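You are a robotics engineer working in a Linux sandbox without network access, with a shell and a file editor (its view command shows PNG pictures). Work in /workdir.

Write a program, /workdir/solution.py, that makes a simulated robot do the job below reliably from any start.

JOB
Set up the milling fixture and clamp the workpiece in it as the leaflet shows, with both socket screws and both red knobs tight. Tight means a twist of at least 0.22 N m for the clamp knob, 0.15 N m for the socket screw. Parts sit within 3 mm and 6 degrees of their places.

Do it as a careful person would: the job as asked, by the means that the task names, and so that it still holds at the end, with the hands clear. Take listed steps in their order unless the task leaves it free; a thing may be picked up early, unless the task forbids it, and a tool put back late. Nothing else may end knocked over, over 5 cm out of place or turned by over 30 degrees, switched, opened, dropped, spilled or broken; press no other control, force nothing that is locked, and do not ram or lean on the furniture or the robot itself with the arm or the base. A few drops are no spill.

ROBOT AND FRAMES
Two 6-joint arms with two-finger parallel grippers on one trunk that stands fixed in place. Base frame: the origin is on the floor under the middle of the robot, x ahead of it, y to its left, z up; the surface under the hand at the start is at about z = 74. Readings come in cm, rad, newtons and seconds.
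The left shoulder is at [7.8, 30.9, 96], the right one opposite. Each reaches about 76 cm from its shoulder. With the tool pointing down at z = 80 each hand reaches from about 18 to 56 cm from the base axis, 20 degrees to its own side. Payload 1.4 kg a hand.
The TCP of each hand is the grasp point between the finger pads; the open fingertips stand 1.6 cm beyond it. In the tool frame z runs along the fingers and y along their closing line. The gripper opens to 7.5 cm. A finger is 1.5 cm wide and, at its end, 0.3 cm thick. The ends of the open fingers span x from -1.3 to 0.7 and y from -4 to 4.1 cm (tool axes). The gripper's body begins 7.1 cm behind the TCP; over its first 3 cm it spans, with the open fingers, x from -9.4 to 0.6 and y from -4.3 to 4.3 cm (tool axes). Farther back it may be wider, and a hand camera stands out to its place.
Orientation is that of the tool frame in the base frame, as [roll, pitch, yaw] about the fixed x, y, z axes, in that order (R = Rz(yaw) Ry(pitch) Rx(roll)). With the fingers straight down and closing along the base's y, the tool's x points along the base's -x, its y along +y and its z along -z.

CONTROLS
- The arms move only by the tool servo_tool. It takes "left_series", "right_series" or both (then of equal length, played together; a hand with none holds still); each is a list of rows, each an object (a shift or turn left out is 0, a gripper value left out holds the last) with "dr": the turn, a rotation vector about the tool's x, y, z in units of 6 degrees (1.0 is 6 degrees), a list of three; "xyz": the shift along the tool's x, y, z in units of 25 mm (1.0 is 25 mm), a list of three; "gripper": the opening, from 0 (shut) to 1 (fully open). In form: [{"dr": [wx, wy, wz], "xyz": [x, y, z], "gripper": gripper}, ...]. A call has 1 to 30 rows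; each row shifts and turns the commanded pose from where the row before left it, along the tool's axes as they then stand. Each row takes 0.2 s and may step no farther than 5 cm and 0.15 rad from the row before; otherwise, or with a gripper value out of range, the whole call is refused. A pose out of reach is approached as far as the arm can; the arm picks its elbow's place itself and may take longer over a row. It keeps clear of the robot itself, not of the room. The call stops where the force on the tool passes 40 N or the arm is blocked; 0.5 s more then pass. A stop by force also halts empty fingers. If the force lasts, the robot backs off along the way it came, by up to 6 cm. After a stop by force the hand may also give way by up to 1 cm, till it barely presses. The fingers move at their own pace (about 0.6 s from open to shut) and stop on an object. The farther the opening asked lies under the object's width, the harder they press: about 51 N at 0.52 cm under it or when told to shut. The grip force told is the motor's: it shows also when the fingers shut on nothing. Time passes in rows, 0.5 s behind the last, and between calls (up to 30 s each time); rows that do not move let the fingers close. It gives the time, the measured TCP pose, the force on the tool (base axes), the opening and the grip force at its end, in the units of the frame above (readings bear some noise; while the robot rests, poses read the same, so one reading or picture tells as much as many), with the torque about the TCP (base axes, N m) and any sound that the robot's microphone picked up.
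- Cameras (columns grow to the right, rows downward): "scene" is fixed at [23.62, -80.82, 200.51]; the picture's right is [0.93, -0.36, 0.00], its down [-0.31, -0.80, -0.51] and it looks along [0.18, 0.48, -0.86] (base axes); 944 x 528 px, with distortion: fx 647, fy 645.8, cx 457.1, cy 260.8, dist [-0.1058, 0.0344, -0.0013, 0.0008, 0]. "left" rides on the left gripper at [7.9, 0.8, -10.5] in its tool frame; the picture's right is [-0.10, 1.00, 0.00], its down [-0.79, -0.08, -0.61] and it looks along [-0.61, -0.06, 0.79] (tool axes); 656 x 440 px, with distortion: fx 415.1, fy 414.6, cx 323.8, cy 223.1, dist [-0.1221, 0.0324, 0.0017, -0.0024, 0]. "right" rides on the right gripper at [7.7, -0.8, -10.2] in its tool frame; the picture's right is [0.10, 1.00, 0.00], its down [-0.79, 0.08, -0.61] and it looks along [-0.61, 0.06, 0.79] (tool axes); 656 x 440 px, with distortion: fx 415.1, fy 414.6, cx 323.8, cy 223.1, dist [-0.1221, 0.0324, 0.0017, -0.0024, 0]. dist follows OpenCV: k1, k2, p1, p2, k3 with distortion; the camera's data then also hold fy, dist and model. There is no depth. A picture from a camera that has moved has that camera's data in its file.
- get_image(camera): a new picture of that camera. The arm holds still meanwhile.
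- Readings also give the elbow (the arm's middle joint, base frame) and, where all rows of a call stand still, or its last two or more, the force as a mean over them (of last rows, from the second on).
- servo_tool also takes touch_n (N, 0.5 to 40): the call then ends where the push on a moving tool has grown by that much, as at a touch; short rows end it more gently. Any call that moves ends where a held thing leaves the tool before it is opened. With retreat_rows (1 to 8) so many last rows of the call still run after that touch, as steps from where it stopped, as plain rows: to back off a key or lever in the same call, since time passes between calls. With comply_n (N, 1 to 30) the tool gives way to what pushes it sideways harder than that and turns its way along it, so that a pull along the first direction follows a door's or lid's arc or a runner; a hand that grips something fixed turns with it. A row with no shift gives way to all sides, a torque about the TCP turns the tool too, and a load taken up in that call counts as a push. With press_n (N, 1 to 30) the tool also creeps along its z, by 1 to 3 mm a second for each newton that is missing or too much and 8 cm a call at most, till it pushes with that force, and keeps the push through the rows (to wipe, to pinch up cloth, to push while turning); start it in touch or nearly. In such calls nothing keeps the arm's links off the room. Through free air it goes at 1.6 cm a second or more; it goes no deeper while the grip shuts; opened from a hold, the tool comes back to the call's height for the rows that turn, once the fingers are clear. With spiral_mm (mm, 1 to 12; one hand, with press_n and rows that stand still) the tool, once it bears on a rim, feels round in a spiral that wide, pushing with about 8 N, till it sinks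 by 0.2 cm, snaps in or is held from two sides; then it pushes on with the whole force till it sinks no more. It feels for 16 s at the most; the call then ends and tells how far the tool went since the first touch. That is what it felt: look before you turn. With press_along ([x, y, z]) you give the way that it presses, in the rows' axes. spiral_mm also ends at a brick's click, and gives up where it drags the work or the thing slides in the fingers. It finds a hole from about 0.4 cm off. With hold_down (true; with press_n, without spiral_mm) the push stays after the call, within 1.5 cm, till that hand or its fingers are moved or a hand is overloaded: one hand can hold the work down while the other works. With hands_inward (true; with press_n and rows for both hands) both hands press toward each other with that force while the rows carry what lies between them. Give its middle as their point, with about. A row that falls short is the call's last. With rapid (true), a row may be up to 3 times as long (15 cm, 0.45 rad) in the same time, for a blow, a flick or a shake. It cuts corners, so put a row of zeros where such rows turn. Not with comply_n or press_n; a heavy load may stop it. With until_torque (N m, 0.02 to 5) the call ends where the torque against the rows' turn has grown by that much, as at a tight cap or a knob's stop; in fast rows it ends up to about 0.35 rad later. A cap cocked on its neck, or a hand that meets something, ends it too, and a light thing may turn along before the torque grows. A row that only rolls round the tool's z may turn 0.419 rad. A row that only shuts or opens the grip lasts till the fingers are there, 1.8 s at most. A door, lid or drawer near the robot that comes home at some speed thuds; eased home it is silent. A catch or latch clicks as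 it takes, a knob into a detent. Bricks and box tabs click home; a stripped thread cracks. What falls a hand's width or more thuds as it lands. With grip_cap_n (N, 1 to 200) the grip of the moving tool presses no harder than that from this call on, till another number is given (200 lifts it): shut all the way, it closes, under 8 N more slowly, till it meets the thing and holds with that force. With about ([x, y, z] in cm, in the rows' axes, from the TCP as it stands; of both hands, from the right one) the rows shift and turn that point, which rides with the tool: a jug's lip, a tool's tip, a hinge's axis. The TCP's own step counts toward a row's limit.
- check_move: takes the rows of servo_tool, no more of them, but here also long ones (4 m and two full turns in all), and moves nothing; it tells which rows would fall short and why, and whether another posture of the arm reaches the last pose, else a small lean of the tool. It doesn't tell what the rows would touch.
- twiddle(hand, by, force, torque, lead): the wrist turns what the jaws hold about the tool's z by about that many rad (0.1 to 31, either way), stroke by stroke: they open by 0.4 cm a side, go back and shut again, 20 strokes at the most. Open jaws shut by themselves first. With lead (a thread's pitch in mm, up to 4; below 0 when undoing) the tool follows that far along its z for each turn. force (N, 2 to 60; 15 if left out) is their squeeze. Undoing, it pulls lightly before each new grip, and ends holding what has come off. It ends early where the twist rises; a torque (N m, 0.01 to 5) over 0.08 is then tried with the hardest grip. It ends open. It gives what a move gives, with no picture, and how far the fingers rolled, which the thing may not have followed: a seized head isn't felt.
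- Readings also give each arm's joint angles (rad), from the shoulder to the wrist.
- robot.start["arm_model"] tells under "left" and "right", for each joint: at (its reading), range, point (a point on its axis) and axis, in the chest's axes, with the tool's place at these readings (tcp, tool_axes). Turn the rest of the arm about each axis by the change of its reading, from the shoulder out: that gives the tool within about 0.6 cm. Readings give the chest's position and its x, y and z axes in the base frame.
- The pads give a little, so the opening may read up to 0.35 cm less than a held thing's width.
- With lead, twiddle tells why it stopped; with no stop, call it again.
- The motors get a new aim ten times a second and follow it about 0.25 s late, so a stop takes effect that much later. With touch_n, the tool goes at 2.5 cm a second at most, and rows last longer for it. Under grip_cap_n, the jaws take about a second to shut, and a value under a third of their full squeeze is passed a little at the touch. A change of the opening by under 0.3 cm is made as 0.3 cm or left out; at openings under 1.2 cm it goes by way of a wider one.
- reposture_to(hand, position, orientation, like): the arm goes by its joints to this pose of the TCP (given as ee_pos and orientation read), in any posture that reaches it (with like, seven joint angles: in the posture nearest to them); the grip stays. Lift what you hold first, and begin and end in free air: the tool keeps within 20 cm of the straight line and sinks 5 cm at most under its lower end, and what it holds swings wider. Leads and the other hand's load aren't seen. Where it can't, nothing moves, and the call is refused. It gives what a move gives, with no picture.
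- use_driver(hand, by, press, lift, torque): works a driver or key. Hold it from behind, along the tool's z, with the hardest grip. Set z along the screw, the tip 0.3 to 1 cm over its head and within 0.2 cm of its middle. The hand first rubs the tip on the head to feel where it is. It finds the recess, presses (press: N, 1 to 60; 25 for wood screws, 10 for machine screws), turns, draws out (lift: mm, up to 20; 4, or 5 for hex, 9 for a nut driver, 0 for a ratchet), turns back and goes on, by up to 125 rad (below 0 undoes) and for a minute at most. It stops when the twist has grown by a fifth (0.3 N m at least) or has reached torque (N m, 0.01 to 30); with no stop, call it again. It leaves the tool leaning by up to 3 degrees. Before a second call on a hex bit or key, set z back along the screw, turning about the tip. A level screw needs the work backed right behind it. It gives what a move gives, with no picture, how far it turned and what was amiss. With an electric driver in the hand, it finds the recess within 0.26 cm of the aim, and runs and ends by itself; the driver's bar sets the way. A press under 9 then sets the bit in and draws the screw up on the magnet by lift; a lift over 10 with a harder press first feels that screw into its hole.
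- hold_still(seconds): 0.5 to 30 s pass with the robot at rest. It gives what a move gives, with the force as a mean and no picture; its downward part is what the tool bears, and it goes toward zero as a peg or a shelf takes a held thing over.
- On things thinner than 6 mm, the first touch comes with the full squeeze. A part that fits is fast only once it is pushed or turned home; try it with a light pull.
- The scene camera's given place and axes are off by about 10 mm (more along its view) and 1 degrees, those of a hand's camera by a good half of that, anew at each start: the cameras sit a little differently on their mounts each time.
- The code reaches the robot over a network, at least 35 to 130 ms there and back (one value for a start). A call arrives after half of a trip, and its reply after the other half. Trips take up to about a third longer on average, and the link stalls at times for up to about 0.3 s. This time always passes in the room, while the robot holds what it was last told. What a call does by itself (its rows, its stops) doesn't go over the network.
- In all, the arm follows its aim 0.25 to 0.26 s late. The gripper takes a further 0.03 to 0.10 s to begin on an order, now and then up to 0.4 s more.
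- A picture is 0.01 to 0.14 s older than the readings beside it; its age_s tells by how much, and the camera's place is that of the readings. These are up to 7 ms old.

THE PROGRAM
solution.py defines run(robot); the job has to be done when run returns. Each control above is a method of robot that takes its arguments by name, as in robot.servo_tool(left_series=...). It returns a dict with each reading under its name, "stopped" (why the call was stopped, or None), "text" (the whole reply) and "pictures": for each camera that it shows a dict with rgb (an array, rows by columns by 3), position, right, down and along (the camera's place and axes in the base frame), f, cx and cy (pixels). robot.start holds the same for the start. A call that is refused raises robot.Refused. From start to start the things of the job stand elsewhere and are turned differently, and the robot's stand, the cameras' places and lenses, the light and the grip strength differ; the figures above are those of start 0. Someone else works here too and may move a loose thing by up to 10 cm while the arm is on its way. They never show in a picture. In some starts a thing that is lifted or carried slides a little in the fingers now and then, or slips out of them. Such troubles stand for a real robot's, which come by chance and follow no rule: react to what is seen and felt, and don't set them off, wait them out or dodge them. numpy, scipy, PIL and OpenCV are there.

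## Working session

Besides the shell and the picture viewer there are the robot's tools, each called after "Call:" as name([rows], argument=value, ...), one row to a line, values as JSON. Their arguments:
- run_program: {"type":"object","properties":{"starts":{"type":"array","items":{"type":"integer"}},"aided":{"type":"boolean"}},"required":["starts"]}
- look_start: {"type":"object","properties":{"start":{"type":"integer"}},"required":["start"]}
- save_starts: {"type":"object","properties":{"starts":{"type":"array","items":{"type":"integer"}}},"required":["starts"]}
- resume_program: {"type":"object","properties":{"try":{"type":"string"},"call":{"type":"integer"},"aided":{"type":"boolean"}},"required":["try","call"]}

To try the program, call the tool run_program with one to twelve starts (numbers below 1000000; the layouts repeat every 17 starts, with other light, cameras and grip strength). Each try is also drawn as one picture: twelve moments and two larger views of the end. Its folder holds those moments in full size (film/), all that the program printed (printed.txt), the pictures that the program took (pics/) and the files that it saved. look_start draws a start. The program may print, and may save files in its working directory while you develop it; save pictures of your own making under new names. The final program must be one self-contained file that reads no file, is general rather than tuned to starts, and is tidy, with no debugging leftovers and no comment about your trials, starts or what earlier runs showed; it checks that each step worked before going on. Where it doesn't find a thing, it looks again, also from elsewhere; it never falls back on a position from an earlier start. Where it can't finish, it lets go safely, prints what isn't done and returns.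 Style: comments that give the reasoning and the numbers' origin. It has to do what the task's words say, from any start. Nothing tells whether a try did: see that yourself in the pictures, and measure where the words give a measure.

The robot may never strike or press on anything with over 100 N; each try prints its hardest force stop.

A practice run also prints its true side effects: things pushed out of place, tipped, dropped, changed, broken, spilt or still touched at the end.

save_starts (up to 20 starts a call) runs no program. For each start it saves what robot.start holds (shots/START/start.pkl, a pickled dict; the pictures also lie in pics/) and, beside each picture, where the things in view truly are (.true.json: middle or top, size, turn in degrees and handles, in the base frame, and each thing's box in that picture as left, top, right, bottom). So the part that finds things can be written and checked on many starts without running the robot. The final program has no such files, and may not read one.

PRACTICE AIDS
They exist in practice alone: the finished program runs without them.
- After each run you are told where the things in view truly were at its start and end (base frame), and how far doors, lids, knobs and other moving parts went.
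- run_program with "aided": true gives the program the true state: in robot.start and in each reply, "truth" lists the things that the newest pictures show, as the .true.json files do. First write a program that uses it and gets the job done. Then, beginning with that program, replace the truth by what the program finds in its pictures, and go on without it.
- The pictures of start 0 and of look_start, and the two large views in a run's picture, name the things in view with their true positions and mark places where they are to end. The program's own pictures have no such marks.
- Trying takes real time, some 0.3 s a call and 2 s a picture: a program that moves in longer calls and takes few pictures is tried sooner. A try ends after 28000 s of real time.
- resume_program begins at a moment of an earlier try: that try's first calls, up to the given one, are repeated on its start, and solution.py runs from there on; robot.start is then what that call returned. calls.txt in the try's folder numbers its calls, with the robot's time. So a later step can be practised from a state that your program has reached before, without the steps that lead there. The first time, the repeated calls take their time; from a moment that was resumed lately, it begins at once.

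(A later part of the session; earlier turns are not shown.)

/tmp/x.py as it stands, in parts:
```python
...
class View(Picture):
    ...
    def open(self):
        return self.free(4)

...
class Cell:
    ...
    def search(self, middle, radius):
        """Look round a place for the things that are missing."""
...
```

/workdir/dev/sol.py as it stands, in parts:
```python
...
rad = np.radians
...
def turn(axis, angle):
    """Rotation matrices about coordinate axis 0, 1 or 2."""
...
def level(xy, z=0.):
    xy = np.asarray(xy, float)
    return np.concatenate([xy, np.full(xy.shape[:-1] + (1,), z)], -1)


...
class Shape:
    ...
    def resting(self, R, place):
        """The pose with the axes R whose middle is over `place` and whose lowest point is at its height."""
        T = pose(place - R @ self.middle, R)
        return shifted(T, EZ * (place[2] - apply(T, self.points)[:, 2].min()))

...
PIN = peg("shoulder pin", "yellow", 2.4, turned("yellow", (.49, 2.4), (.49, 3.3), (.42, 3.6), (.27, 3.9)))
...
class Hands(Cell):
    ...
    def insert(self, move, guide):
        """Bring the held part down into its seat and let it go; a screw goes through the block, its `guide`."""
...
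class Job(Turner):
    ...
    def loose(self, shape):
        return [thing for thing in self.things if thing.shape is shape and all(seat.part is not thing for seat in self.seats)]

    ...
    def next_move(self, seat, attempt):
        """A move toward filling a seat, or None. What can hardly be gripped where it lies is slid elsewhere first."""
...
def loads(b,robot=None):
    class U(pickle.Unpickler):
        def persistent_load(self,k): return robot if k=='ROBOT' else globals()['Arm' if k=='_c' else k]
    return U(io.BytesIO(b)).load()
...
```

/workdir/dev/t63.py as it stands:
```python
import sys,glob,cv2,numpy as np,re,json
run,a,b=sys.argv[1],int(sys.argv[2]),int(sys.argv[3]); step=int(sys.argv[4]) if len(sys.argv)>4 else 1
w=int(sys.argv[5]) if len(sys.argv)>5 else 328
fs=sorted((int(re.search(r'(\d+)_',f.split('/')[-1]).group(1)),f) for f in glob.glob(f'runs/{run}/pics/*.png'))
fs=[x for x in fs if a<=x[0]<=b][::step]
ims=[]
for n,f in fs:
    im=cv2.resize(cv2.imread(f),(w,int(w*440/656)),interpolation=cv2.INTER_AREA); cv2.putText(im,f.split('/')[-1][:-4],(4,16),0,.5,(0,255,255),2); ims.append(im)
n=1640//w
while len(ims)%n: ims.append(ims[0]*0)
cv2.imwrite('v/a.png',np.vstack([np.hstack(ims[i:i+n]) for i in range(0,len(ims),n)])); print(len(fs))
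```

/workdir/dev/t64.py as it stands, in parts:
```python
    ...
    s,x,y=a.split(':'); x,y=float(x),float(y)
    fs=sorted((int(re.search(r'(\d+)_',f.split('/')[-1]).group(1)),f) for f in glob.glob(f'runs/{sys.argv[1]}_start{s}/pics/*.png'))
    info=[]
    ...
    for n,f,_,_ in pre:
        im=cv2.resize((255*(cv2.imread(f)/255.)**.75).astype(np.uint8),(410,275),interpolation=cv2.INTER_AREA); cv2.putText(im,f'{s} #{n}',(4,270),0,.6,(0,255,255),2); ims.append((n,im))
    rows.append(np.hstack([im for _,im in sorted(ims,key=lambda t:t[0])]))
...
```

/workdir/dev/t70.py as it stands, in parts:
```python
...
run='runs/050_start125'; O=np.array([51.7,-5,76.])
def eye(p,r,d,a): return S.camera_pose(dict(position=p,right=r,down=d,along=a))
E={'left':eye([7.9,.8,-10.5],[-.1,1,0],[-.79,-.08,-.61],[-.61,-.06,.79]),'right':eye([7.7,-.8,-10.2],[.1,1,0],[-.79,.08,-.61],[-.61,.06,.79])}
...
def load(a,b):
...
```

View /workdir/v/b.png

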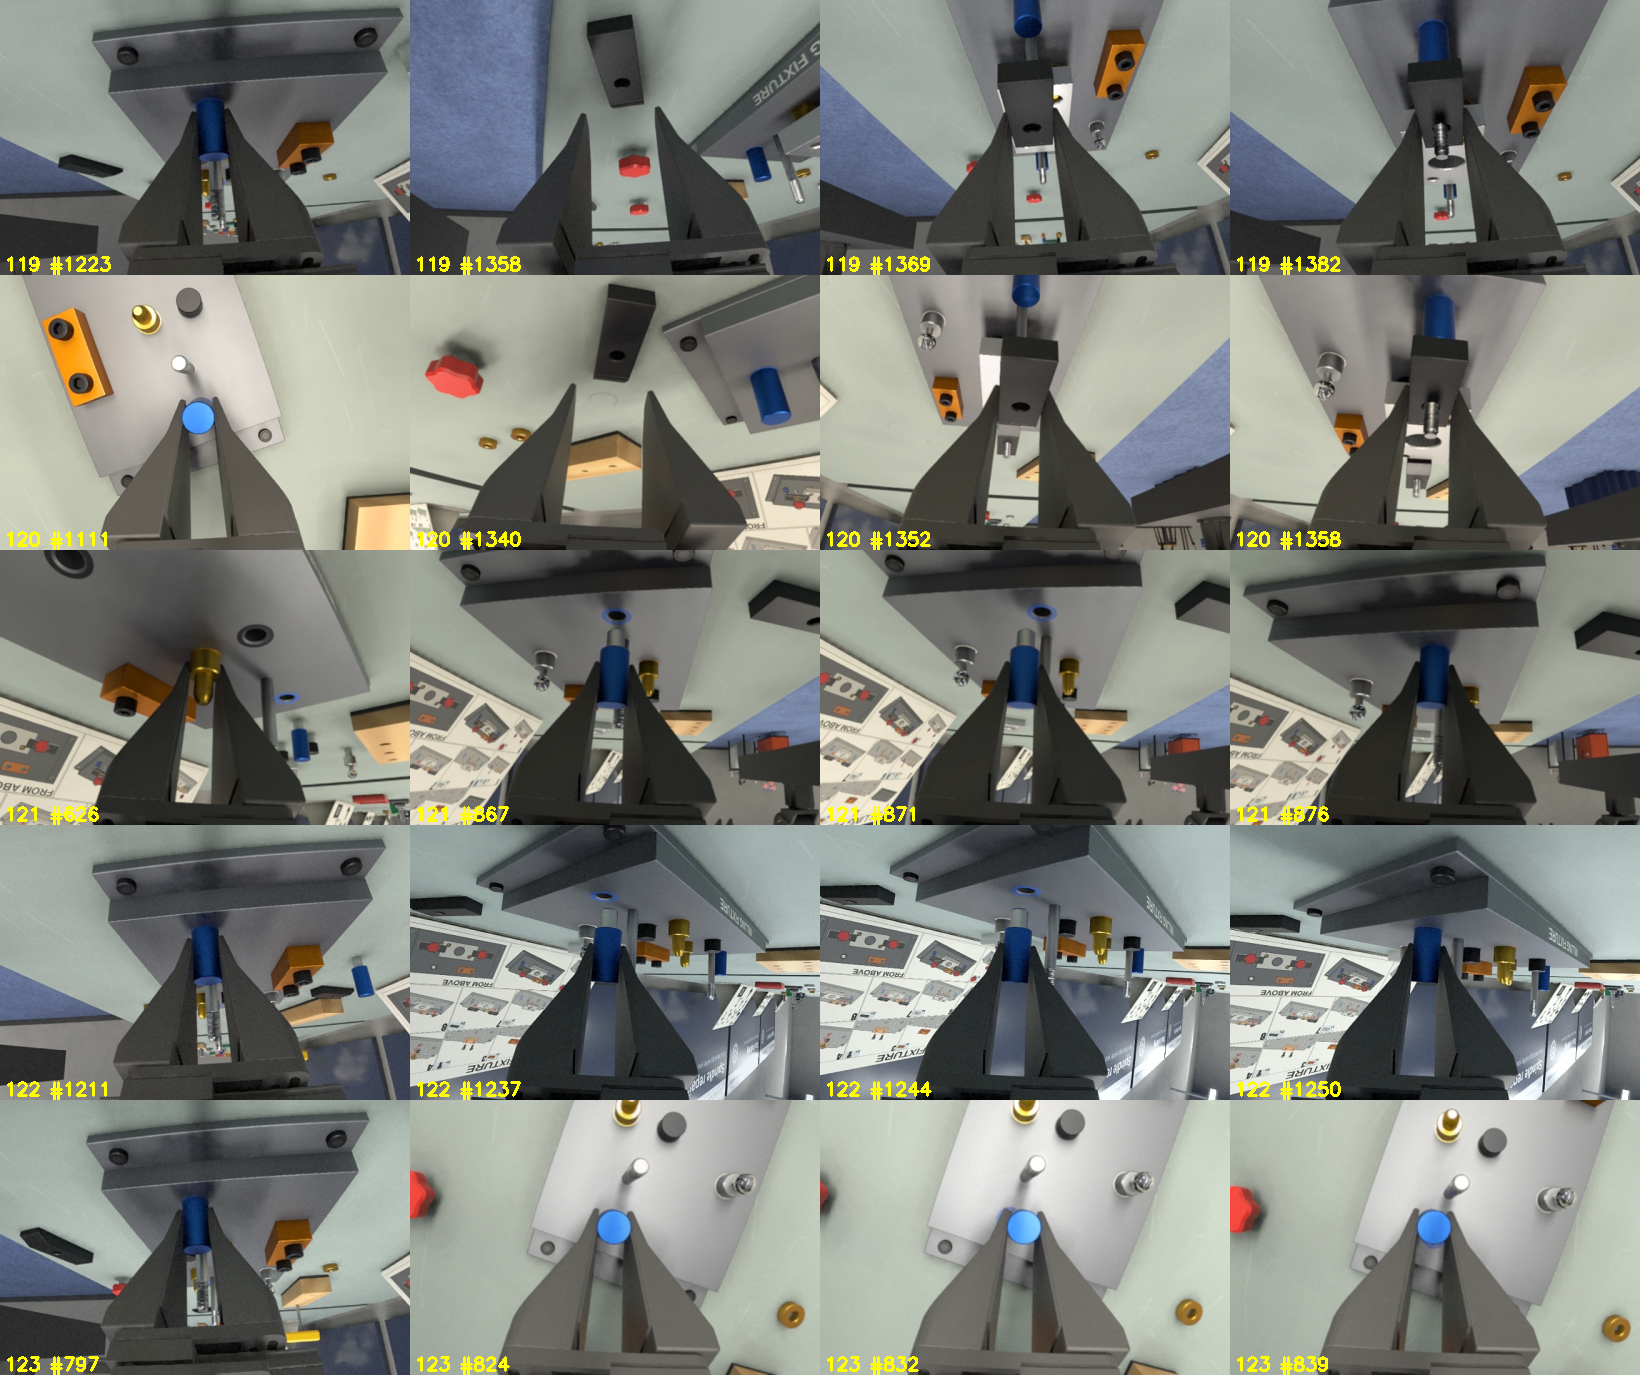

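View /workdir/v/a.png

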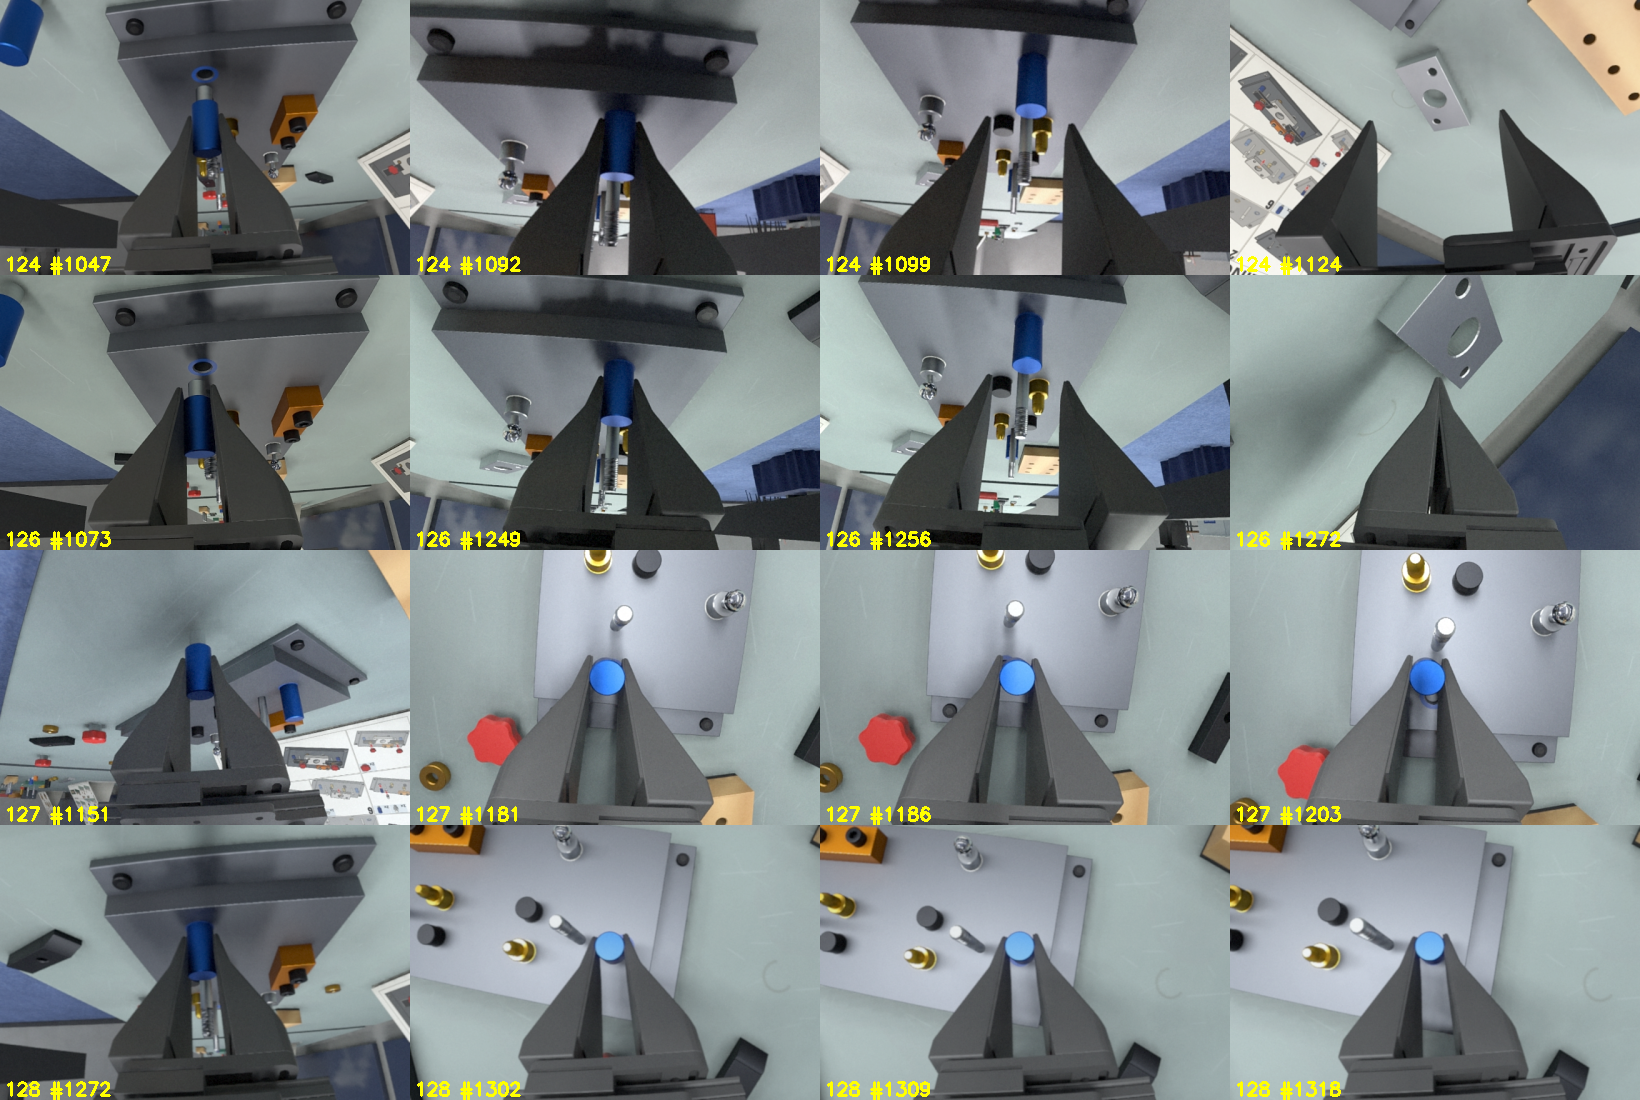

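```bash
cd /workdir && cat > dev/t71.py <<'E'
"""t71.py RUN start:x:y ... : for each start, the picture after each rest button was let go (last clear close view of its hole) and the last two pictures"""
import sys,glob,cv2,numpy as np,re,json
def proj(j,X):
    d=np.asarray(X,float)-j['position']; c=np.stack([d@j['right'],d@j['down'],d@j['along']],-1)
    return cv2.projectPoints(c.reshape(-1,1,3),np.zeros(3),np.zeros(3),np.array([[j['f'],0,j['cx']],[0,j['fy'],j['cy']],[0,0,1.]]),np.array(j['dist']))[0].reshape(-1,2),c[...,2]
rows=[]
for a in sys.argv[2:]:
    s,x,y=a.split(':'); x,y=float(x),float(y)
    fs=sorted((int(re.search(r'(\d+)_',f.split('/')[-1]).group(1)),f) for f in glob.glob(f'runs/{sys.argv[1]}_start{s}/pics/*.png'))
    # pictures in which the hand is over the plate, in order; the workpiece is the first with a wide-open carry: use the gaps in call numbers (turning) to anchor
    ns=[n for n,_ in fs]; gaps=[i for i in range(1,len(ns)) if ns[i]-ns[i-1]>70]
    near=[]
    for n,f in fs:
        j=json.load(open(f[:-4]+'.json')); u,z=proj(j,[[x-1.5,y+3.8,77],[x+1.5,y-3.8,77]])
        if (z>5).all() and (z<30).all() and (u[:,0]>20).all() and (u[:,0]<636).all() and (u[:,1]>10).all() and (u[:,1]<300).all(): near.append((n,f))
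    lo,hi=ns[-1]*.55,ns[-1]*.80
    pick=[p for p in near if lo<p[0]<hi]
    pick=[pick[int(k)] for k in np.linspace(0,len(pick)-1,6)] if pick else []
    ims=[]
    for n,f in pick+fs[-1:]:
        im=cv2.resize((255*(cv2.imread(f)/255.)**.75).astype(np.uint8),(280,188),interpolation=cv2.INTER_AREA); cv2.putText(im,f'{s} #{n}',(4,182),0,.5,(0,255,255),2); ims.append(im)
    while len(ims)<7: ims.append(ims[0]*0)
    rows.append(np.hstack(ims))
cv2.imwrite('v/a.png',np.vstack(rows))
E
python3 dev/t71.py 050 119:46.7:-5 120:46.7:5 121:41.7:-15 122:51.7:-10 123:41.7:-10 124:41.7:-5 126:46.7:-10 127:46.7:-15 128:51.7:0; cp v/a.png v/b.png; python3 dev/t63.py 050_start121 1130 1500 1 410
```

```text
6
```

View /workdir/v/b.png

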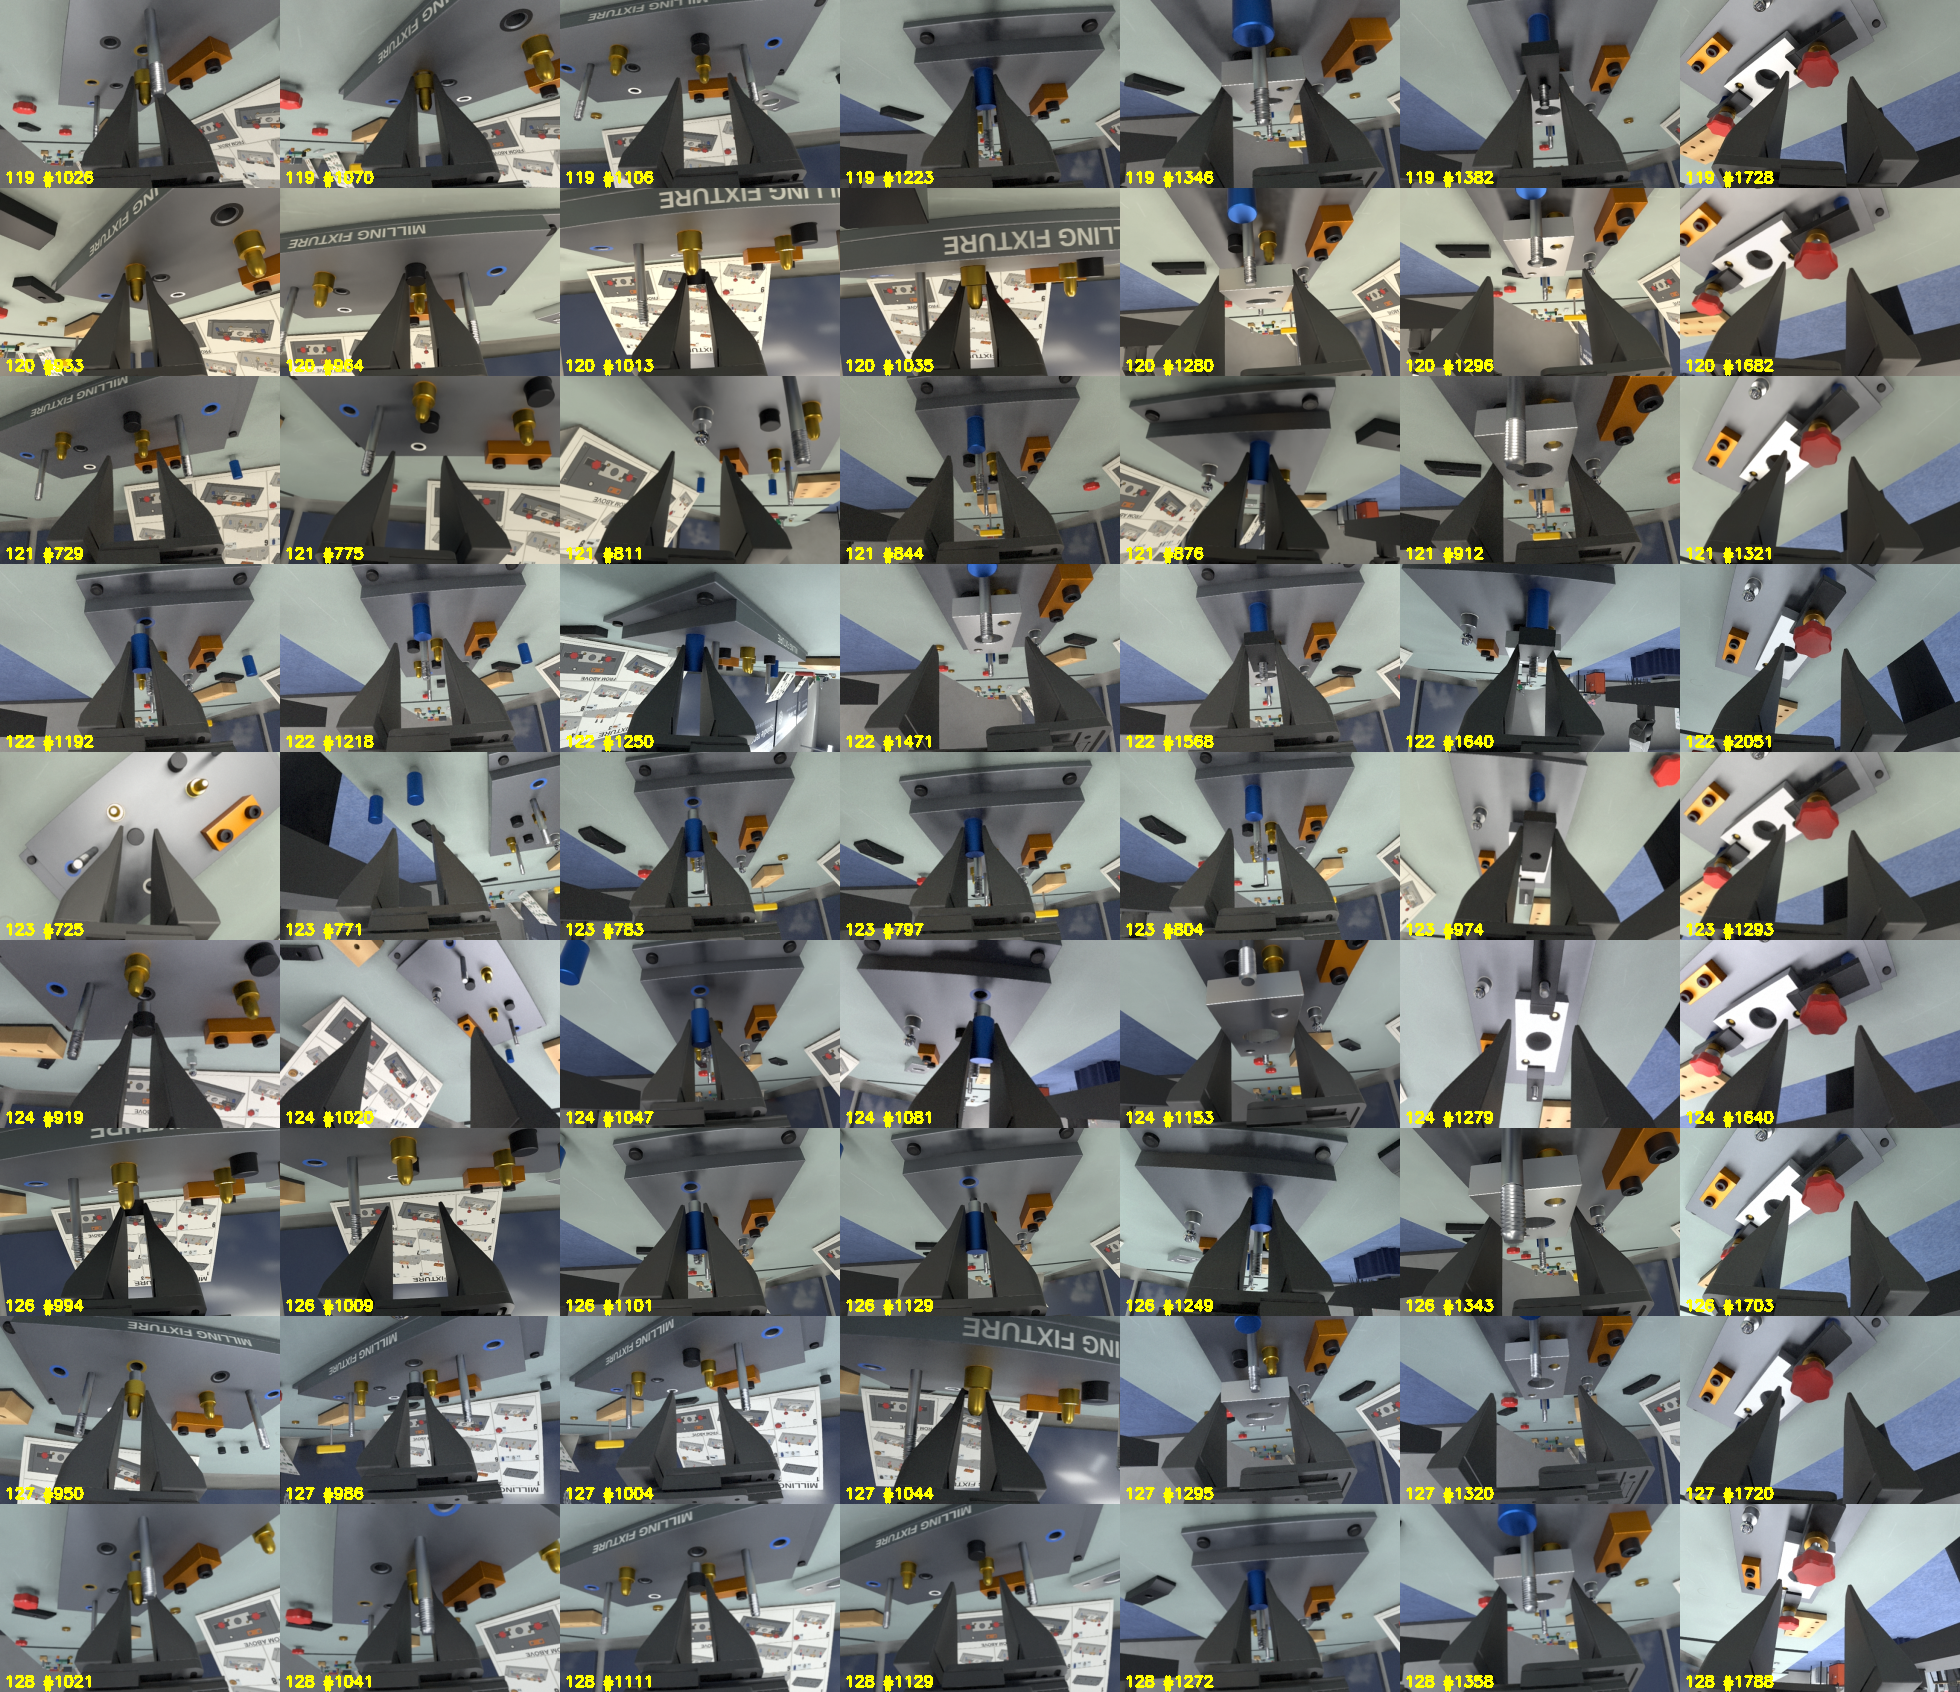

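View /workdir/v/a.png

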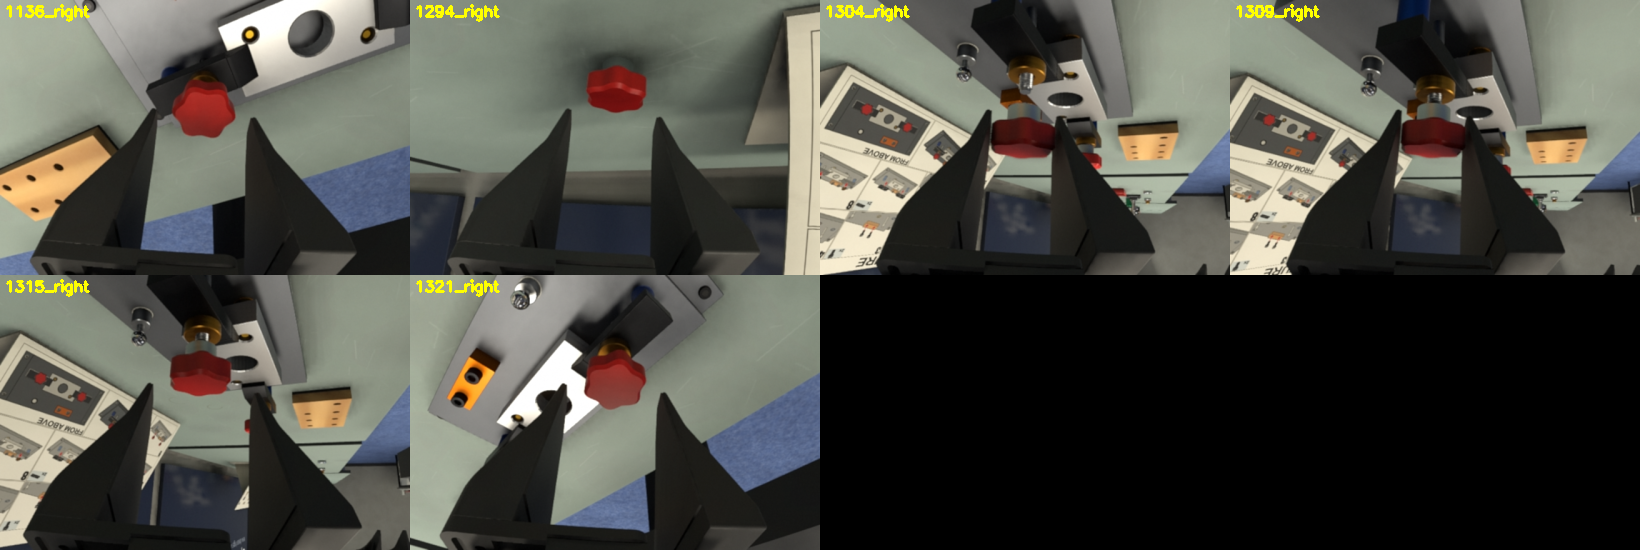

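```bash
cd /workdir && python3 dev/t63.py 050_start119 1107 1235 1 328; cp v/a.png v/b.png; python3 dev/t63.py 050_start120 1036 1180 1 328; python3 - <<'E'
import cv2,numpy as np
cv2.imwrite('v/a.png',np.vstack([cv2.imread('v/b.png'),cv2.imread('v/a.png')]))
E
cat dev/rec.py; cat dev/e13.py; ls -d runs/*_start{6,23,40,57,74,91,108} 2>/dev/null; ls runs/048_start111 | head -40
```

```text
13
15
import pickle, time, os, sys, traceback, io
np.set_printoptions(precision=2, suppress=True, linewidth=200)
class Rec:
    """dev only: logs replies"""
    def __init__(self, robot, first=0):
        self.r=robot; self.Refused=robot.Refused; self.start=robot.start; self.log=[]; self.last=robot.start; self.first=first; self.pics=0; DEV['robot']=self
    def __getattr__(self, name):
        if name.startswith('__') or name in ('r','log'): raise AttributeError(name)
        def call(**k):
            try: x=getattr(self.r,name)(**k)
            except self.Refused as e:
                self.log.append((name,k,'REFUSED '+str(e))); LOG('REFUSED',name,e); raise
            y={a:b for a,b in x.items() if a!='pictures'}
            y['pictures']={c:{a:b for a,b in p.items() if a!='rgb'} for c,p in (x.get('pictures') or {}).items()}
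            self.log.append((name,k,y))
            if 't' in x: self.last=x
            self.reply=x
            if x.get('stopped'): LOG('    STOPPED',x['stopped'])
            return x
        return call
    @property
    def n(self): return self.first+sum(not isinstance(x[2],str) for x in self.log)
    def dump(self):
        pickle.dump((dict(self.start),self.log),open('log.pkl','wb')); open('dev.txt','w').write('\n'.join(DEV['lines'])+'\n')
DEV={'lines':[],'robot':None,'pic':0}
def _names():
    out={}
    for k,v in globals().items():
        if isinstance(v,Shape) or (isinstance(v,type) and v.__module__==Shape.__module__): out[id(v)]=k
    return out
def dumps(x):
    names=_names(); f=io.BytesIO()
    class P(pickle.Pickler):
        def persistent_id(self,o):
            if isinstance(o,Rec): return 'ROBOT'
            if isinstance(o,View): o.__dict__.pop('image',None); o.__dict__.pop('open',None)
            return names.get(id(o))
    P(f).dump(x); return f.getvalue()
def loads(b,robot=None):
    class U(pickle.Unpickler):
        def persistent_load(self,k): return robot if k=='ROBOT' else globals()['Arm' if k=='_c' else k]
    return U(io.BytesIO(b)).load()
def checkpoint(x,tag=''):
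    n=DEV['robot'].n; open(f'ck_{n}.pkl','wb').write(dumps(x)); LOG(f'== ck {n} {tag}')
def LOG(*a,view=None,things=()):
    r=DEV['robot']
    if r is None: return
    line=f"{r.n:4d} {r.last.get('t',0):6.0f} "+' '.join(f'{x:.2f}' if isinstance(x,float) else str(x) for x in a)
    if view is not None:
        DEV['pic']+=1; tr=TRUTH(things[0]) if things else None
        if tr is not None: line+=f" ERR{(things[0].middle-tr[0]).round(2)} y{tr[1]:.0f} t{tr[2]:.0f}"; view.truth=tr
        line+=f" #{DEV['pic']}"
        im=cv2.resize(view.rgb,None,fx=2,fy=2,interpolation=cv2.INTER_CUBIC); im=(255*(im/255.)**.7).astype(np.uint8)
        for t in things:
            for u,v in shown_edges(view,t)[1]*2+.5: im[max(int(v),0):int(v)+2,max(int(u),0):int(u)+2]=(255,0,255)
        u,v=(view.project([things[0].middle])[0]*2).astype(int) if things else view.size
        u,v=np.clip(u,260,im.shape[1]-260),np.clip(v,220,im.shape[0]-220)
        im=np.ascontiguousarray(im[v-220:v+220,u-260:u+260]); cv2.putText(im,f"#{DEV['pic']}",(5,20),0,.7,(255,255,0),2)
        cv2.imwrite(f"o_{DEV['pic']}.jpg",im[:,:,::-1])
        open(f"v_{DEV['pic']}.pkl",'wb').write(dumps((view,things)))
    DEV['lines'].append(line)
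def guarded(robot,f):
    try: f()
    except Exception as e: LOG(traceback.format_exc()[-900:]); print(repr(e))
    finally: robot.dump()
def KEEP(name,x):
    if DEV['robot'] is not None: open(f"{name}_{DEV['robot'].n}.pkl",'wb').write(dumps(x))
def resumed(robot,run,n):
    robot=Rec(robot,n); c=loads(open(f'/workdir/runs/{run}/ck_{n}.pkl','rb').read(),robot); DEV['cell']=c; return robot,c
ORIGIN={0:(47,-5),1:(47,5),2:(42,-15),3:(52,-10),4:(42,-10),5:(42,-5),6:(52,-5),7:(47,-10),8:(47,-15),9:(52,0),10:(47,-5),11:(47,5),12:(52,-10),14:(52,-10),13:(42,-5),15:(42,0),16:(47,0)}
def TRUTH(thing):
    """true middle (plate frame), yaw, tilt of the nearest thing of that kind"""
    r=DEV['robot']; t=r.reply.get('truth') if r and hasattr(r,'log') and r.log else None
    if not t: return None
    t=t['things'] if isinstance(t,dict) else t
    c=DEV.get('cell'); o=-c.arms[0].stand[:3,:3].T@c.arms[0].stand[:3,3]
    o=min((np.r_[x-.3,y,76] for x,y in ORIGIN.values()),key=lambda p:norm(p-o))
    own=[(np.array(x['centre'])-o,x['yaw'],x['tilt']) for x in t if x['name'].split()[-1]==thing.shape.name.split()[-1] and ('block' not in x['name'] or x['name']==thing.shape.name)]
    return min(own,key=lambda x:norm(x[0]-thing.middle)) if own else None
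def auto(robot,*options):
    """resume from whichever (run, call) has this start's readings"""
    for run,n in options:
        st,log=pickle.load(open(f'/workdir/runs/{run}/log.pkl','rb')); rs=[x[2] for x in log if not isinstance(x[2],str)]
        first=int(open(f'/workdir/runs/{run}/dev.txt').read().split()[-1]) if 0 else 0
        if any('t' in r and abs(r['t']-robot.start['t'])<.3 and norm(np.subtract(r['left_ee_pos'],robot.start['left_ee_pos']))+norm(np.subtract(r['right_ee_pos'],robot.start['right_ee_pos']))<.5 for r in rs if 't' in robot.start): return resumed(robot,run,n)
    raise KeyError(list(robot.start))
def BOTH(seat):
    """true screw and block, from the seat"""
    a=TRUTH(Thing(SCREW,seat.at(.3))); b=TRUTH(Thing(BLOCK,pose(level(TAPPED_HOLES.mean(0)))))
    s=f'S{a[0]-level(seat.T[:2,3])-1.5*EZ}t{a[2]:.0f}' if a else ''
    return s+(f' B{(b[0]-level(TAPPED_HOLES.mean(0),.8))}y{wrap(b[1]-90,180):.0f}t{b[2]:.0f}' if b else '')
def KEEP(name,x):
    if DEV['robot'] is not None and name=='search' and DEV.setdefault('kept',0)<4: DEV['kept']+=1; open(f"{name}_{DEV['robot'].n}.pkl",'wb').write(dumps(x))
_run=run
def run(robot):
    if robot.start.get('t',1)==0:
        robot=Rec(robot); return guarded(robot,lambda:_run(robot))
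    robot,c=resumed(robot,*eval(open('/workdir/dev/from.txt').read()))
    def job():
        c.work(); checkpoint(c,'end'); c.stand_clear(); c.report()
    guarded(robot,job)
CPU={}
def timed(f,name):
    def g(*a,**k):
        t=time.process_time()
        try: return f(*a,**k)
        finally: c=CPU.setdefault(name,[0,0]); c[0]+=time.process_time()-t; c[1]+=1
    return g
for _n in 'survey find_leaflet plan sources slide_plan fetch recognise register fit_in_hand route landings LOG checkpoint match_holes'.split(): globals()[_n]=timed(globals()[_n],_n)
for _c,_ns in ((Cell,'viewpoints'),(Turner,'best_sweep'),(Calibration,'solve'),(Arm,'send')):
    for _n in _ns.split(): setattr(_c,_n,timed(getattr(_c,_n),_n))
_dump=Rec.dump
def _d(self):
    import resource
    DEV['lines'].append('99999 CPU %.0f rss %d '%(time.process_time(),resource.getrusage(0).ru_maxrss/1024)+' '.join(f'{k}:{v[0]:.0f}/{v[1]}' for k,v in CPU.items())); _dump(self)
Rec.dump=_d
runs/006_start6
runs/012_start6
runs/035_start23
runs/037_start40
runs/038_start40
runs/041_start57
runs/042_start74
runs/043_start91
runs/047_start108
calls.txt
ck_1013.pkl
ck_1044.pkl
ck_1084.pkl
ck_1122.pkl
ck_1166.pkl
ck_1194.pkl
ck_1241.pkl
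ck_1289.pkl
ck_1346.pkl
ck_1386.pkl
ck_1419.pkl
ck_1453.pkl
ck_146.pkl
ck_1482.pkl
ck_1647.pkl
ck_1675.pkl
ck_184.pkl
ck_1896.pkl
ck_285.pkl
ck_364.pkl
ck_384.pkl
ck_797.pkl
ck_985.pkl
dev.txt
film
film.png
log.pkl
o_1.jpg
o_10.jpg
o_11.jpg
o_12.jpg
o_13.jpg
o_14.jpg
o_15.jpg
o_16.jpg
o_17.jpg
o_18.jpg
o_19.jpg
o_2.jpg
```

View /workdir/v/a.png

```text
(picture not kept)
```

```bash
cd /workdir && sed -n 1,150p dev/src/80_hands.py; sed -n 340,400p dev/src/80_hands.py
```

```text
# --------------------------------------------------------------------------- taking and placing parts

def nearest_twin(shape, T, like):
    """Of the poses that look like T, the one that is turned least from `like`."""
    if shape.folds and not (shape is KNOB and T[2, 3] > 4):     # on its stud a knob may be turned anyhow
        copies = twins(shape, T)
        return copies[(copies[:, :3, :3] * like[:3, :3]).sum((1, 2)).argmax()]
    axis = np.cross(like[:3, 2], T[:3, 2])
    return pose(T[:3, 3], rot(unit(axis) * np.arctan2(norm(axis), like[:3, 2] @ T[:3, 2])) @ like[:3, :3])


def levelled(thing):
    """The thing's pose, turned about its middle into the nearest way in which it can rest."""
    R = thing.T[:3, :3]
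    if thing.shape.folds:
        up = max((rest[2] for rest in thing.shape.rests), key=lambda up: up @ R[2])
    else:
        height = min((rest[2, 2] for rest in thing.shape.rests), key=lambda z: abs(z - R[2, 2]))
        up = np.r_[unit(R[2, :2]) * np.sqrt(max(1 - height ** 2, 0)), height]
    axis = np.cross(R @ up, EZ)
    return about(thing.middle, rot(unit(axis) * np.arcsin(min(norm(axis), 1)))) @ thing.T


def at_height(view, thing, z):
    """A fitted thing's pose, levelled and moved along the line of sight till its underside is at z.

    Under 20 degrees, the line of sight is too flat to go by.
    """
    sight, up = unit(thing.middle - view.camera[:3, 3]), z + thing.shape.middle[2] - thing.middle[2]
    return shifted(levelled(thing), level(sight[:2] * up * sight[2] / max(sight[2] ** 2, .12), up))


def block_hole(block, seat):
    """The block's hole that belongs to a screw's seat, as the block lies."""
    holes = apply(block.T, level(np.array(BLOCK.holes)[:, :2]))
    return holes[norm(holes - seat.T[:3, 3]).argmin(), :2]


def swept(place, tool, angles):
    """A tool pose turned about the upright axis through a place."""
    return np.array([about(place, R) for R in turn(2, angles)]) @ tool


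def believable(shape):
    """The least quality of a true fit; bare steel shows poorly."""
    return .33 if shape.colour == "steel" else .45


class Hands(Cell):
    """Takes loose parts and puts them down or into their seats."""

    def __init__(self, robot):
        super().__init__(robot)
        self.marks = list(self.studs)       # the things whose places are exact

    def others(self, thing):
        return [other for other in self.things if other is not thing]

    def register(self, view, near, guide=None):
        """Mend a view on the fixed things or, if it is given, on a loose guide alone."""
        marks = [guide] if guide else self.marks
        return register(view, marks, [other for other in self.others(self.plate) if other not in marks], near, not guide)

    def sight(self, view, thing):
        """The quality and the best fit of a loose thing in a close view."""
        if self.plate.distance(thing.middle[None])[0] < 5:
            self.register(view, thing.middle)
        others = self.others(thing)
        fits = recognise(view, thing, 2, support(thing.middle, others), others)
        LOG('sight', thing.shape.name, view.arm.side, DEV['plan'], f'lean {np.degrees(np.arccos(-view.tool[2,2])):.0f}', 'q', np.array([f[0] for f in fits[:3]]), 'off', fits[0][1].middle - thing.middle, view=view, things=[fits[0][1]])
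        quality, seen = fits[0]
        if seen.shape is SCREW and seen.T[2, 2] < .5 and unit(view.camera[:3, 3] - seen.middle) @ seen.T[:3, 2] > .85:
            seen.T = seen.T @ pose(-.3 * EZ)        # seen head on and from so flat an angle, it looks that much too near
        return quality, seen

    def reach_down(self, arm, T):
        """From over a grip's pose, bring the open fingers down round the part."""
        tips = apply(T, [[0, 0, 1.3]])[0]
        now = lambda: apply(arm.tool(), [[0, 0, 1.3]])[0]
        over = shifted(T, EZ * (now()[2] - tips[2] - .4))
        for _ in range(3):
            if norm(gap(over, arm.tool())[:2]) > .25:
                arm.slide(over)
        arm.slide(shifted(T, .8 * EZ))
        arm.poise(T, tips, .6, .11, .05)
        for _ in range(3):
            if now()[2] > tips[2] + .12:
                arm.lower(now(), tips[2] - .05)

    def find_again(self, move):
        """Look at a move's thing from over its grip; gives the grip's pose, or None if the plan no longer holds."""
        arm, thing, shape = move.arm, move.thing, move.thing.shape
        over = shifted(move.start @ move.grip, hover(shape, thing.T) * EZ)
        self.approach(arm, over)
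        quality, seen = self.sight(arm.look(), thing)
        if quality < believable(shape):     # from so near, much of it may be out of the picture
            quality, seen = self.sight(self.close_look(thing.middle, min(shape.radius, 5)), thing)
            if quality < believable(shape):
                self.ghosts.append(thing)
                self.look_for(thing)
                return None
            self.approach(arm, over)
        planned, thing.T = thing.T, levelled(seen)
        start = nearest_twin(shape, thing.T, planned) @ inv(planned) @ move.start
        off, T = gap(start, move.start), start @ move.grip
        if norm(off[:3]) < 1 and norm(off[3:]) < .2 and arm.slack(arm.angles(T)) > .015:
            return T
        arm.failures.append(move.start @ move.grip)     # so that it isn't always seen from this side
        return None

    def take(self, move):
        """Pick a move's thing up; tells whether the hand has it."""
        arm, shape = move.arm, move.thing.shape
        self.spread(arm, move.width + move.gape)
        if (T := self.find_again(move)) is None:
            return False
        # What is taken by its two ends is met a little lower, lest a finger ride over its shank.
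        self.reach_down(arm, shifted(T, -.25 * EZ * (move.width == shape.height)))
        miss = gap(inv(T) @ arm.tool(), np.eye(4))
        arm.grip(0)
        LOG('  grip miss', miss[:3], 'opening', arm.opening)
        askew = not shape.folds and abs(move.start[2, 2]) < .9 and .4 < arm.opening < move.width - .5
        if askew or move.width - .5 < arm.opening < move.width + .45:
            arm.held, arm.width = move.thing, arm.opening if askew else move.width
            arm.grasp = inv(nudged(np.eye(4), miss * [1, 0, 1, 0, 1, 0])) @ inv(move.grip)
            if self.lift(arm):
                if askew:       # that still serves to bring it to a handier place
                    raise Trouble(f"the {shape.name} is held askew")
                return True
            arm.held = None
        arm.failures.append(T)
        arm.grip(max(arm.opening, move.width) + .5)
        arm.grip(move.width + move.gape)
        self.rise(arm, hover(shape, move.start))
        return False

    def lift(self, arm):
        """Raise the gripped part; tells whether it came. One that a thread has caught is turned back a little."""
        start, axis = arm.tool(), arm.part()[:3, 3]
        is_up = lambda: arm.tool()[2, 3] > start[2, 3] + 1.2 or arm.held.shape not in (SCREW, KNOB)
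        self.rise(arm, 3.5)
        if not is_up():
            tools = swept(axis, shifted(start, .8 * EZ), np.linspace(0, .5, 6))
            way = arm.angles(tools)
            free = (arm.slack(way) > .02) & np.isfinite(cramp(arm, tools, hand_balls(arm.width), self.obstacles(arm)))
            arm.follow(way[:max(np.cumprod(free).sum(), 1)])
            self.rise(arm, 3)
            LOG('  unscrewed', free, arm.tool()[2, 3] - start[2, 3])
        if not (up := is_up()):
            arm.step(np.zeros(6))
        It is fitted at the seat's height, so one that stands too high shows as shifted. A guided
        part is either in its guide or far off; the block's screws will draw it the last bit. What
        wasn't `felt` to go in is seen aslant only: from above, an empty hole looks much like it.
        """
        shape, others, T, recognised = thing.shape, self.others(thing), thing.T, False
        for elevation in (1.4, 1.3, 1.2) if shape is BLOCK else (None, 1., .7) if felt else (1., .7):
            view = self.close_look(thing.middle, min(shape.radius, 4), elevation) if elevation else self.working.look()
            self.register(view, thing.middle)
            quality, seen = recognise(view, Thing(shape, T), 0, (), others)[0]
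            seen.T = at_height(view, seen, T[2, 3])
            off = gap(nearest_twin(shape, seen.T, T), T)
            LOG('  check', quality, off[:2], np.degrees(off[5]), view=view, things=[seen])
            if quality > believable(shape):
                thing.T = seen.T if shape in (BLOCK, STRAP) else T
                if norm(off[:2]) < (.35 if shape is BLOCK else .45) and (abs(off[5]) < rad(3.5) or shape.folds not in (1, 2)):
                    return True
                thing.T, recognised = seen.T, True
        if recognised or not felt or shape is SCREW or shape.colour not in ("steel", "black"):
            return False
        # If pictures show it nowhere else either, it is merely hard to see.
        found = [other for other in self.look_for(thing) if other.shape is shape]
        if all(norm(other.middle - thing.middle) < 1.5 for other in found):
            self.things = [other for other in self.things if other not in found] + [thing]
            return True
        return False

    def locate_block(self, block):
        """See where the block lies on the plate, as work on a screw may push it; tells whether it lies there at all."""
        for elevation in (1.4, 1.2):
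            view = self.close_look(block.middle, 4, elevation)
            self.register(view, block.middle)
            quality, seen = recognise(view, block, 2, [0], self.others(block))[0]
            LOG('  block', quality, seen.T[:2, 3] - TAPPED_HOLES.mean(0), seen.T[2, 2], view=view, things=[seen])
            if quality > believable(BLOCK) and seen.T[2, 2] > .9:
                block.T = at_height(view, seen, 0)
                self.note_screws(view, block)
                return True
        self.look_for(block)
        return False

    def note_screws(self, view, block):
        """A screw that stands in one of the block's holes has gone along with it. An empty hole fits with 0.33 at most."""
        for hole in apply(block.T, level(np.array(BLOCK.holes)[:, :2])):
            away = lambda thing: norm((thing.T[:3, 3] - hole)[:2])
            screw = min((thing for thing in self.things if thing.shape is SCREW and away(thing) < 2.5), key=away, default=None)
            if screw and away(screw) < .6:
                continue
            if recognise(view, Thing(SCREW, pose(hole)), 0, (), [block])[0][0] > believable(SCREW):
                LOG('TROUBLE a screw stands in the block', hole, screw and away(screw))
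                if screw:
                    screw.T = pose(hole)
                else:
                    self.things.append(Thing(SCREW, pose(hole)))

    def look_for(self, thing):
        """Forget a thing that isn't where it was, and search as far as it may have been moved or have rolled."""
        self.things.remove(thing)
        known = len(self.things)
        self.search(thing.middle, 12)
        return self.things[known:]
```

```bash
cd /workdir && grep '== ck' runs/043_start91/dev.txt | head -8; cat dev/src/*.py dev/rec.py > dev/sol.py; cat > dev/t72.py <<'E'
import sys,re,time; sys.path.insert(0,'dev')
exec(open('dev/sol.py').read())
n=[int(l.split()[4]) for l in open('runs/043_start91/dev.txt') if '== ck' in l and 'shoulder' in l][1]
for mid,yaw in (((4.5,4.5),-102),((4.6,4.7),-90),((4.5,4.5),78),((4.6,2.5),90)):
    c=loads(open(f'runs/043_start91/ck_{n}.pkl','rb').read())
    for s in c.seats: s.__dict__.setdefault('doubts',0)
    pin=c.loose(PIN)[0]; pin.T=PIN.resting(turn(2,rad(yaw))@turn(1,rad(90)),level(mid,0))
    t=time.time(); seat=[s for s in c.seats if not s.part][0]
    m=c.next_move(seat,0)
    print(mid,yaw,type(m).__name__,m and {k:(v.round(1)[:3,3] if isinstance(v,np.ndarray) and v.shape==(4,4) else v) for k,v in m.__dict__.items() if k not in('arm','thing')},round(time.time()-t,1))
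E
python3 dev/t72.py
```

```text
 139    235 == ck 139 setting block
 284    489 == ck 284 socket screw
 357    605 == ck 357 socket screw
 466    793 == ck 466 catch
 483    822 == ck 483 turn
 823   1396 == ck 823 turn
1122   1887 == ck 1122 shoulder pin
1154   1940 == ck 1154 shoulder pin
Still running in the background as job /tmp/bash_jobs.1000/4e3f5be5325f (pid 10533).
```

```bash
cd /workdir; cat /tmp/bash_jobs.1000/4e3f5be5325f/stdout /tmp/bash_jobs.1000/4e3f5be5325f/stderr | tail -5; ps aux --sort=-%cpu | head -5; free -m; kill -INT -- -$(cat /tmp/bash_jobs.1000/4e3f5be5325f/pid); sleep 3; tail -30 /tmp/bash_jobs.1000/4e3f5be5325f/stderr;  tail -6 /tmp/bash_jobs.1000/4e3f5be5325f/stdout
```

```text
1154   1940 == ck 1154 shoulder pin
(4.5, 4.5) -102 NoneType None 187.2
(4.6, 4.7) -90 NoneType None 190.1
(4.5, 4.5) 78 NoneType None 179.8
(4.6, 2.5) 90 Move {'start': array([4.6, 0.6, 0.8]), 'end': array([-8.1,  0.5, -1.2]), 'seat': None, 'grip': array([ 1.1, -1. ,  1.9]), 'width': np.float64(3.9), 'gape': 1.4} 24.7
USER       PID %CPU %MEM    VSZ   RSS TTY      STAT START   TIME COMMAND
root         1  0.7  0.3  67592 14364 ?        S<Ll 02:35   9:11 /process_api --firecracker-init --addr 0.0.0.0:2024 --max-ws-buffer-size 32768 --block-local-connections --log-vsock-port 5002 --control-vsock-port 5001 --listen-vsock-port 2024 --tcp-readiness-only --auth-required
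root     10154  0.3  0.0      0     0 ?        I    22:37   0:05 [kdamond.0]
root      9875  0.0  0.0      0     0 ?        I    20:49   0:02 [kworker/1:0-events]
               total        used        free      shared  buff/cache   available
Mem:            3984         391        3292          13         596        3592
Swap:              0           0           0
1122   1887 == ck 1122 shoulder pin
1154   1940 == ck 1154 shoulder pin
(4.5, 4.5) -102 NoneType None 187.2
(4.6, 4.7) -90 NoneType None 190.1
(4.5, 4.5) 78 NoneType None 179.8
(4.6, 2.5) 90 Move {'start': array([4.6, 0.6, 0.8]), 'end': array([-8.1,  0.5, -1.2]), 'seat': None, 'grip': array([ 1.1, -1. ,  1.9]), 'width': np.float64(3.9), 'gape': 1.4} 24.7bash: kill: (-10533) - No such process
```

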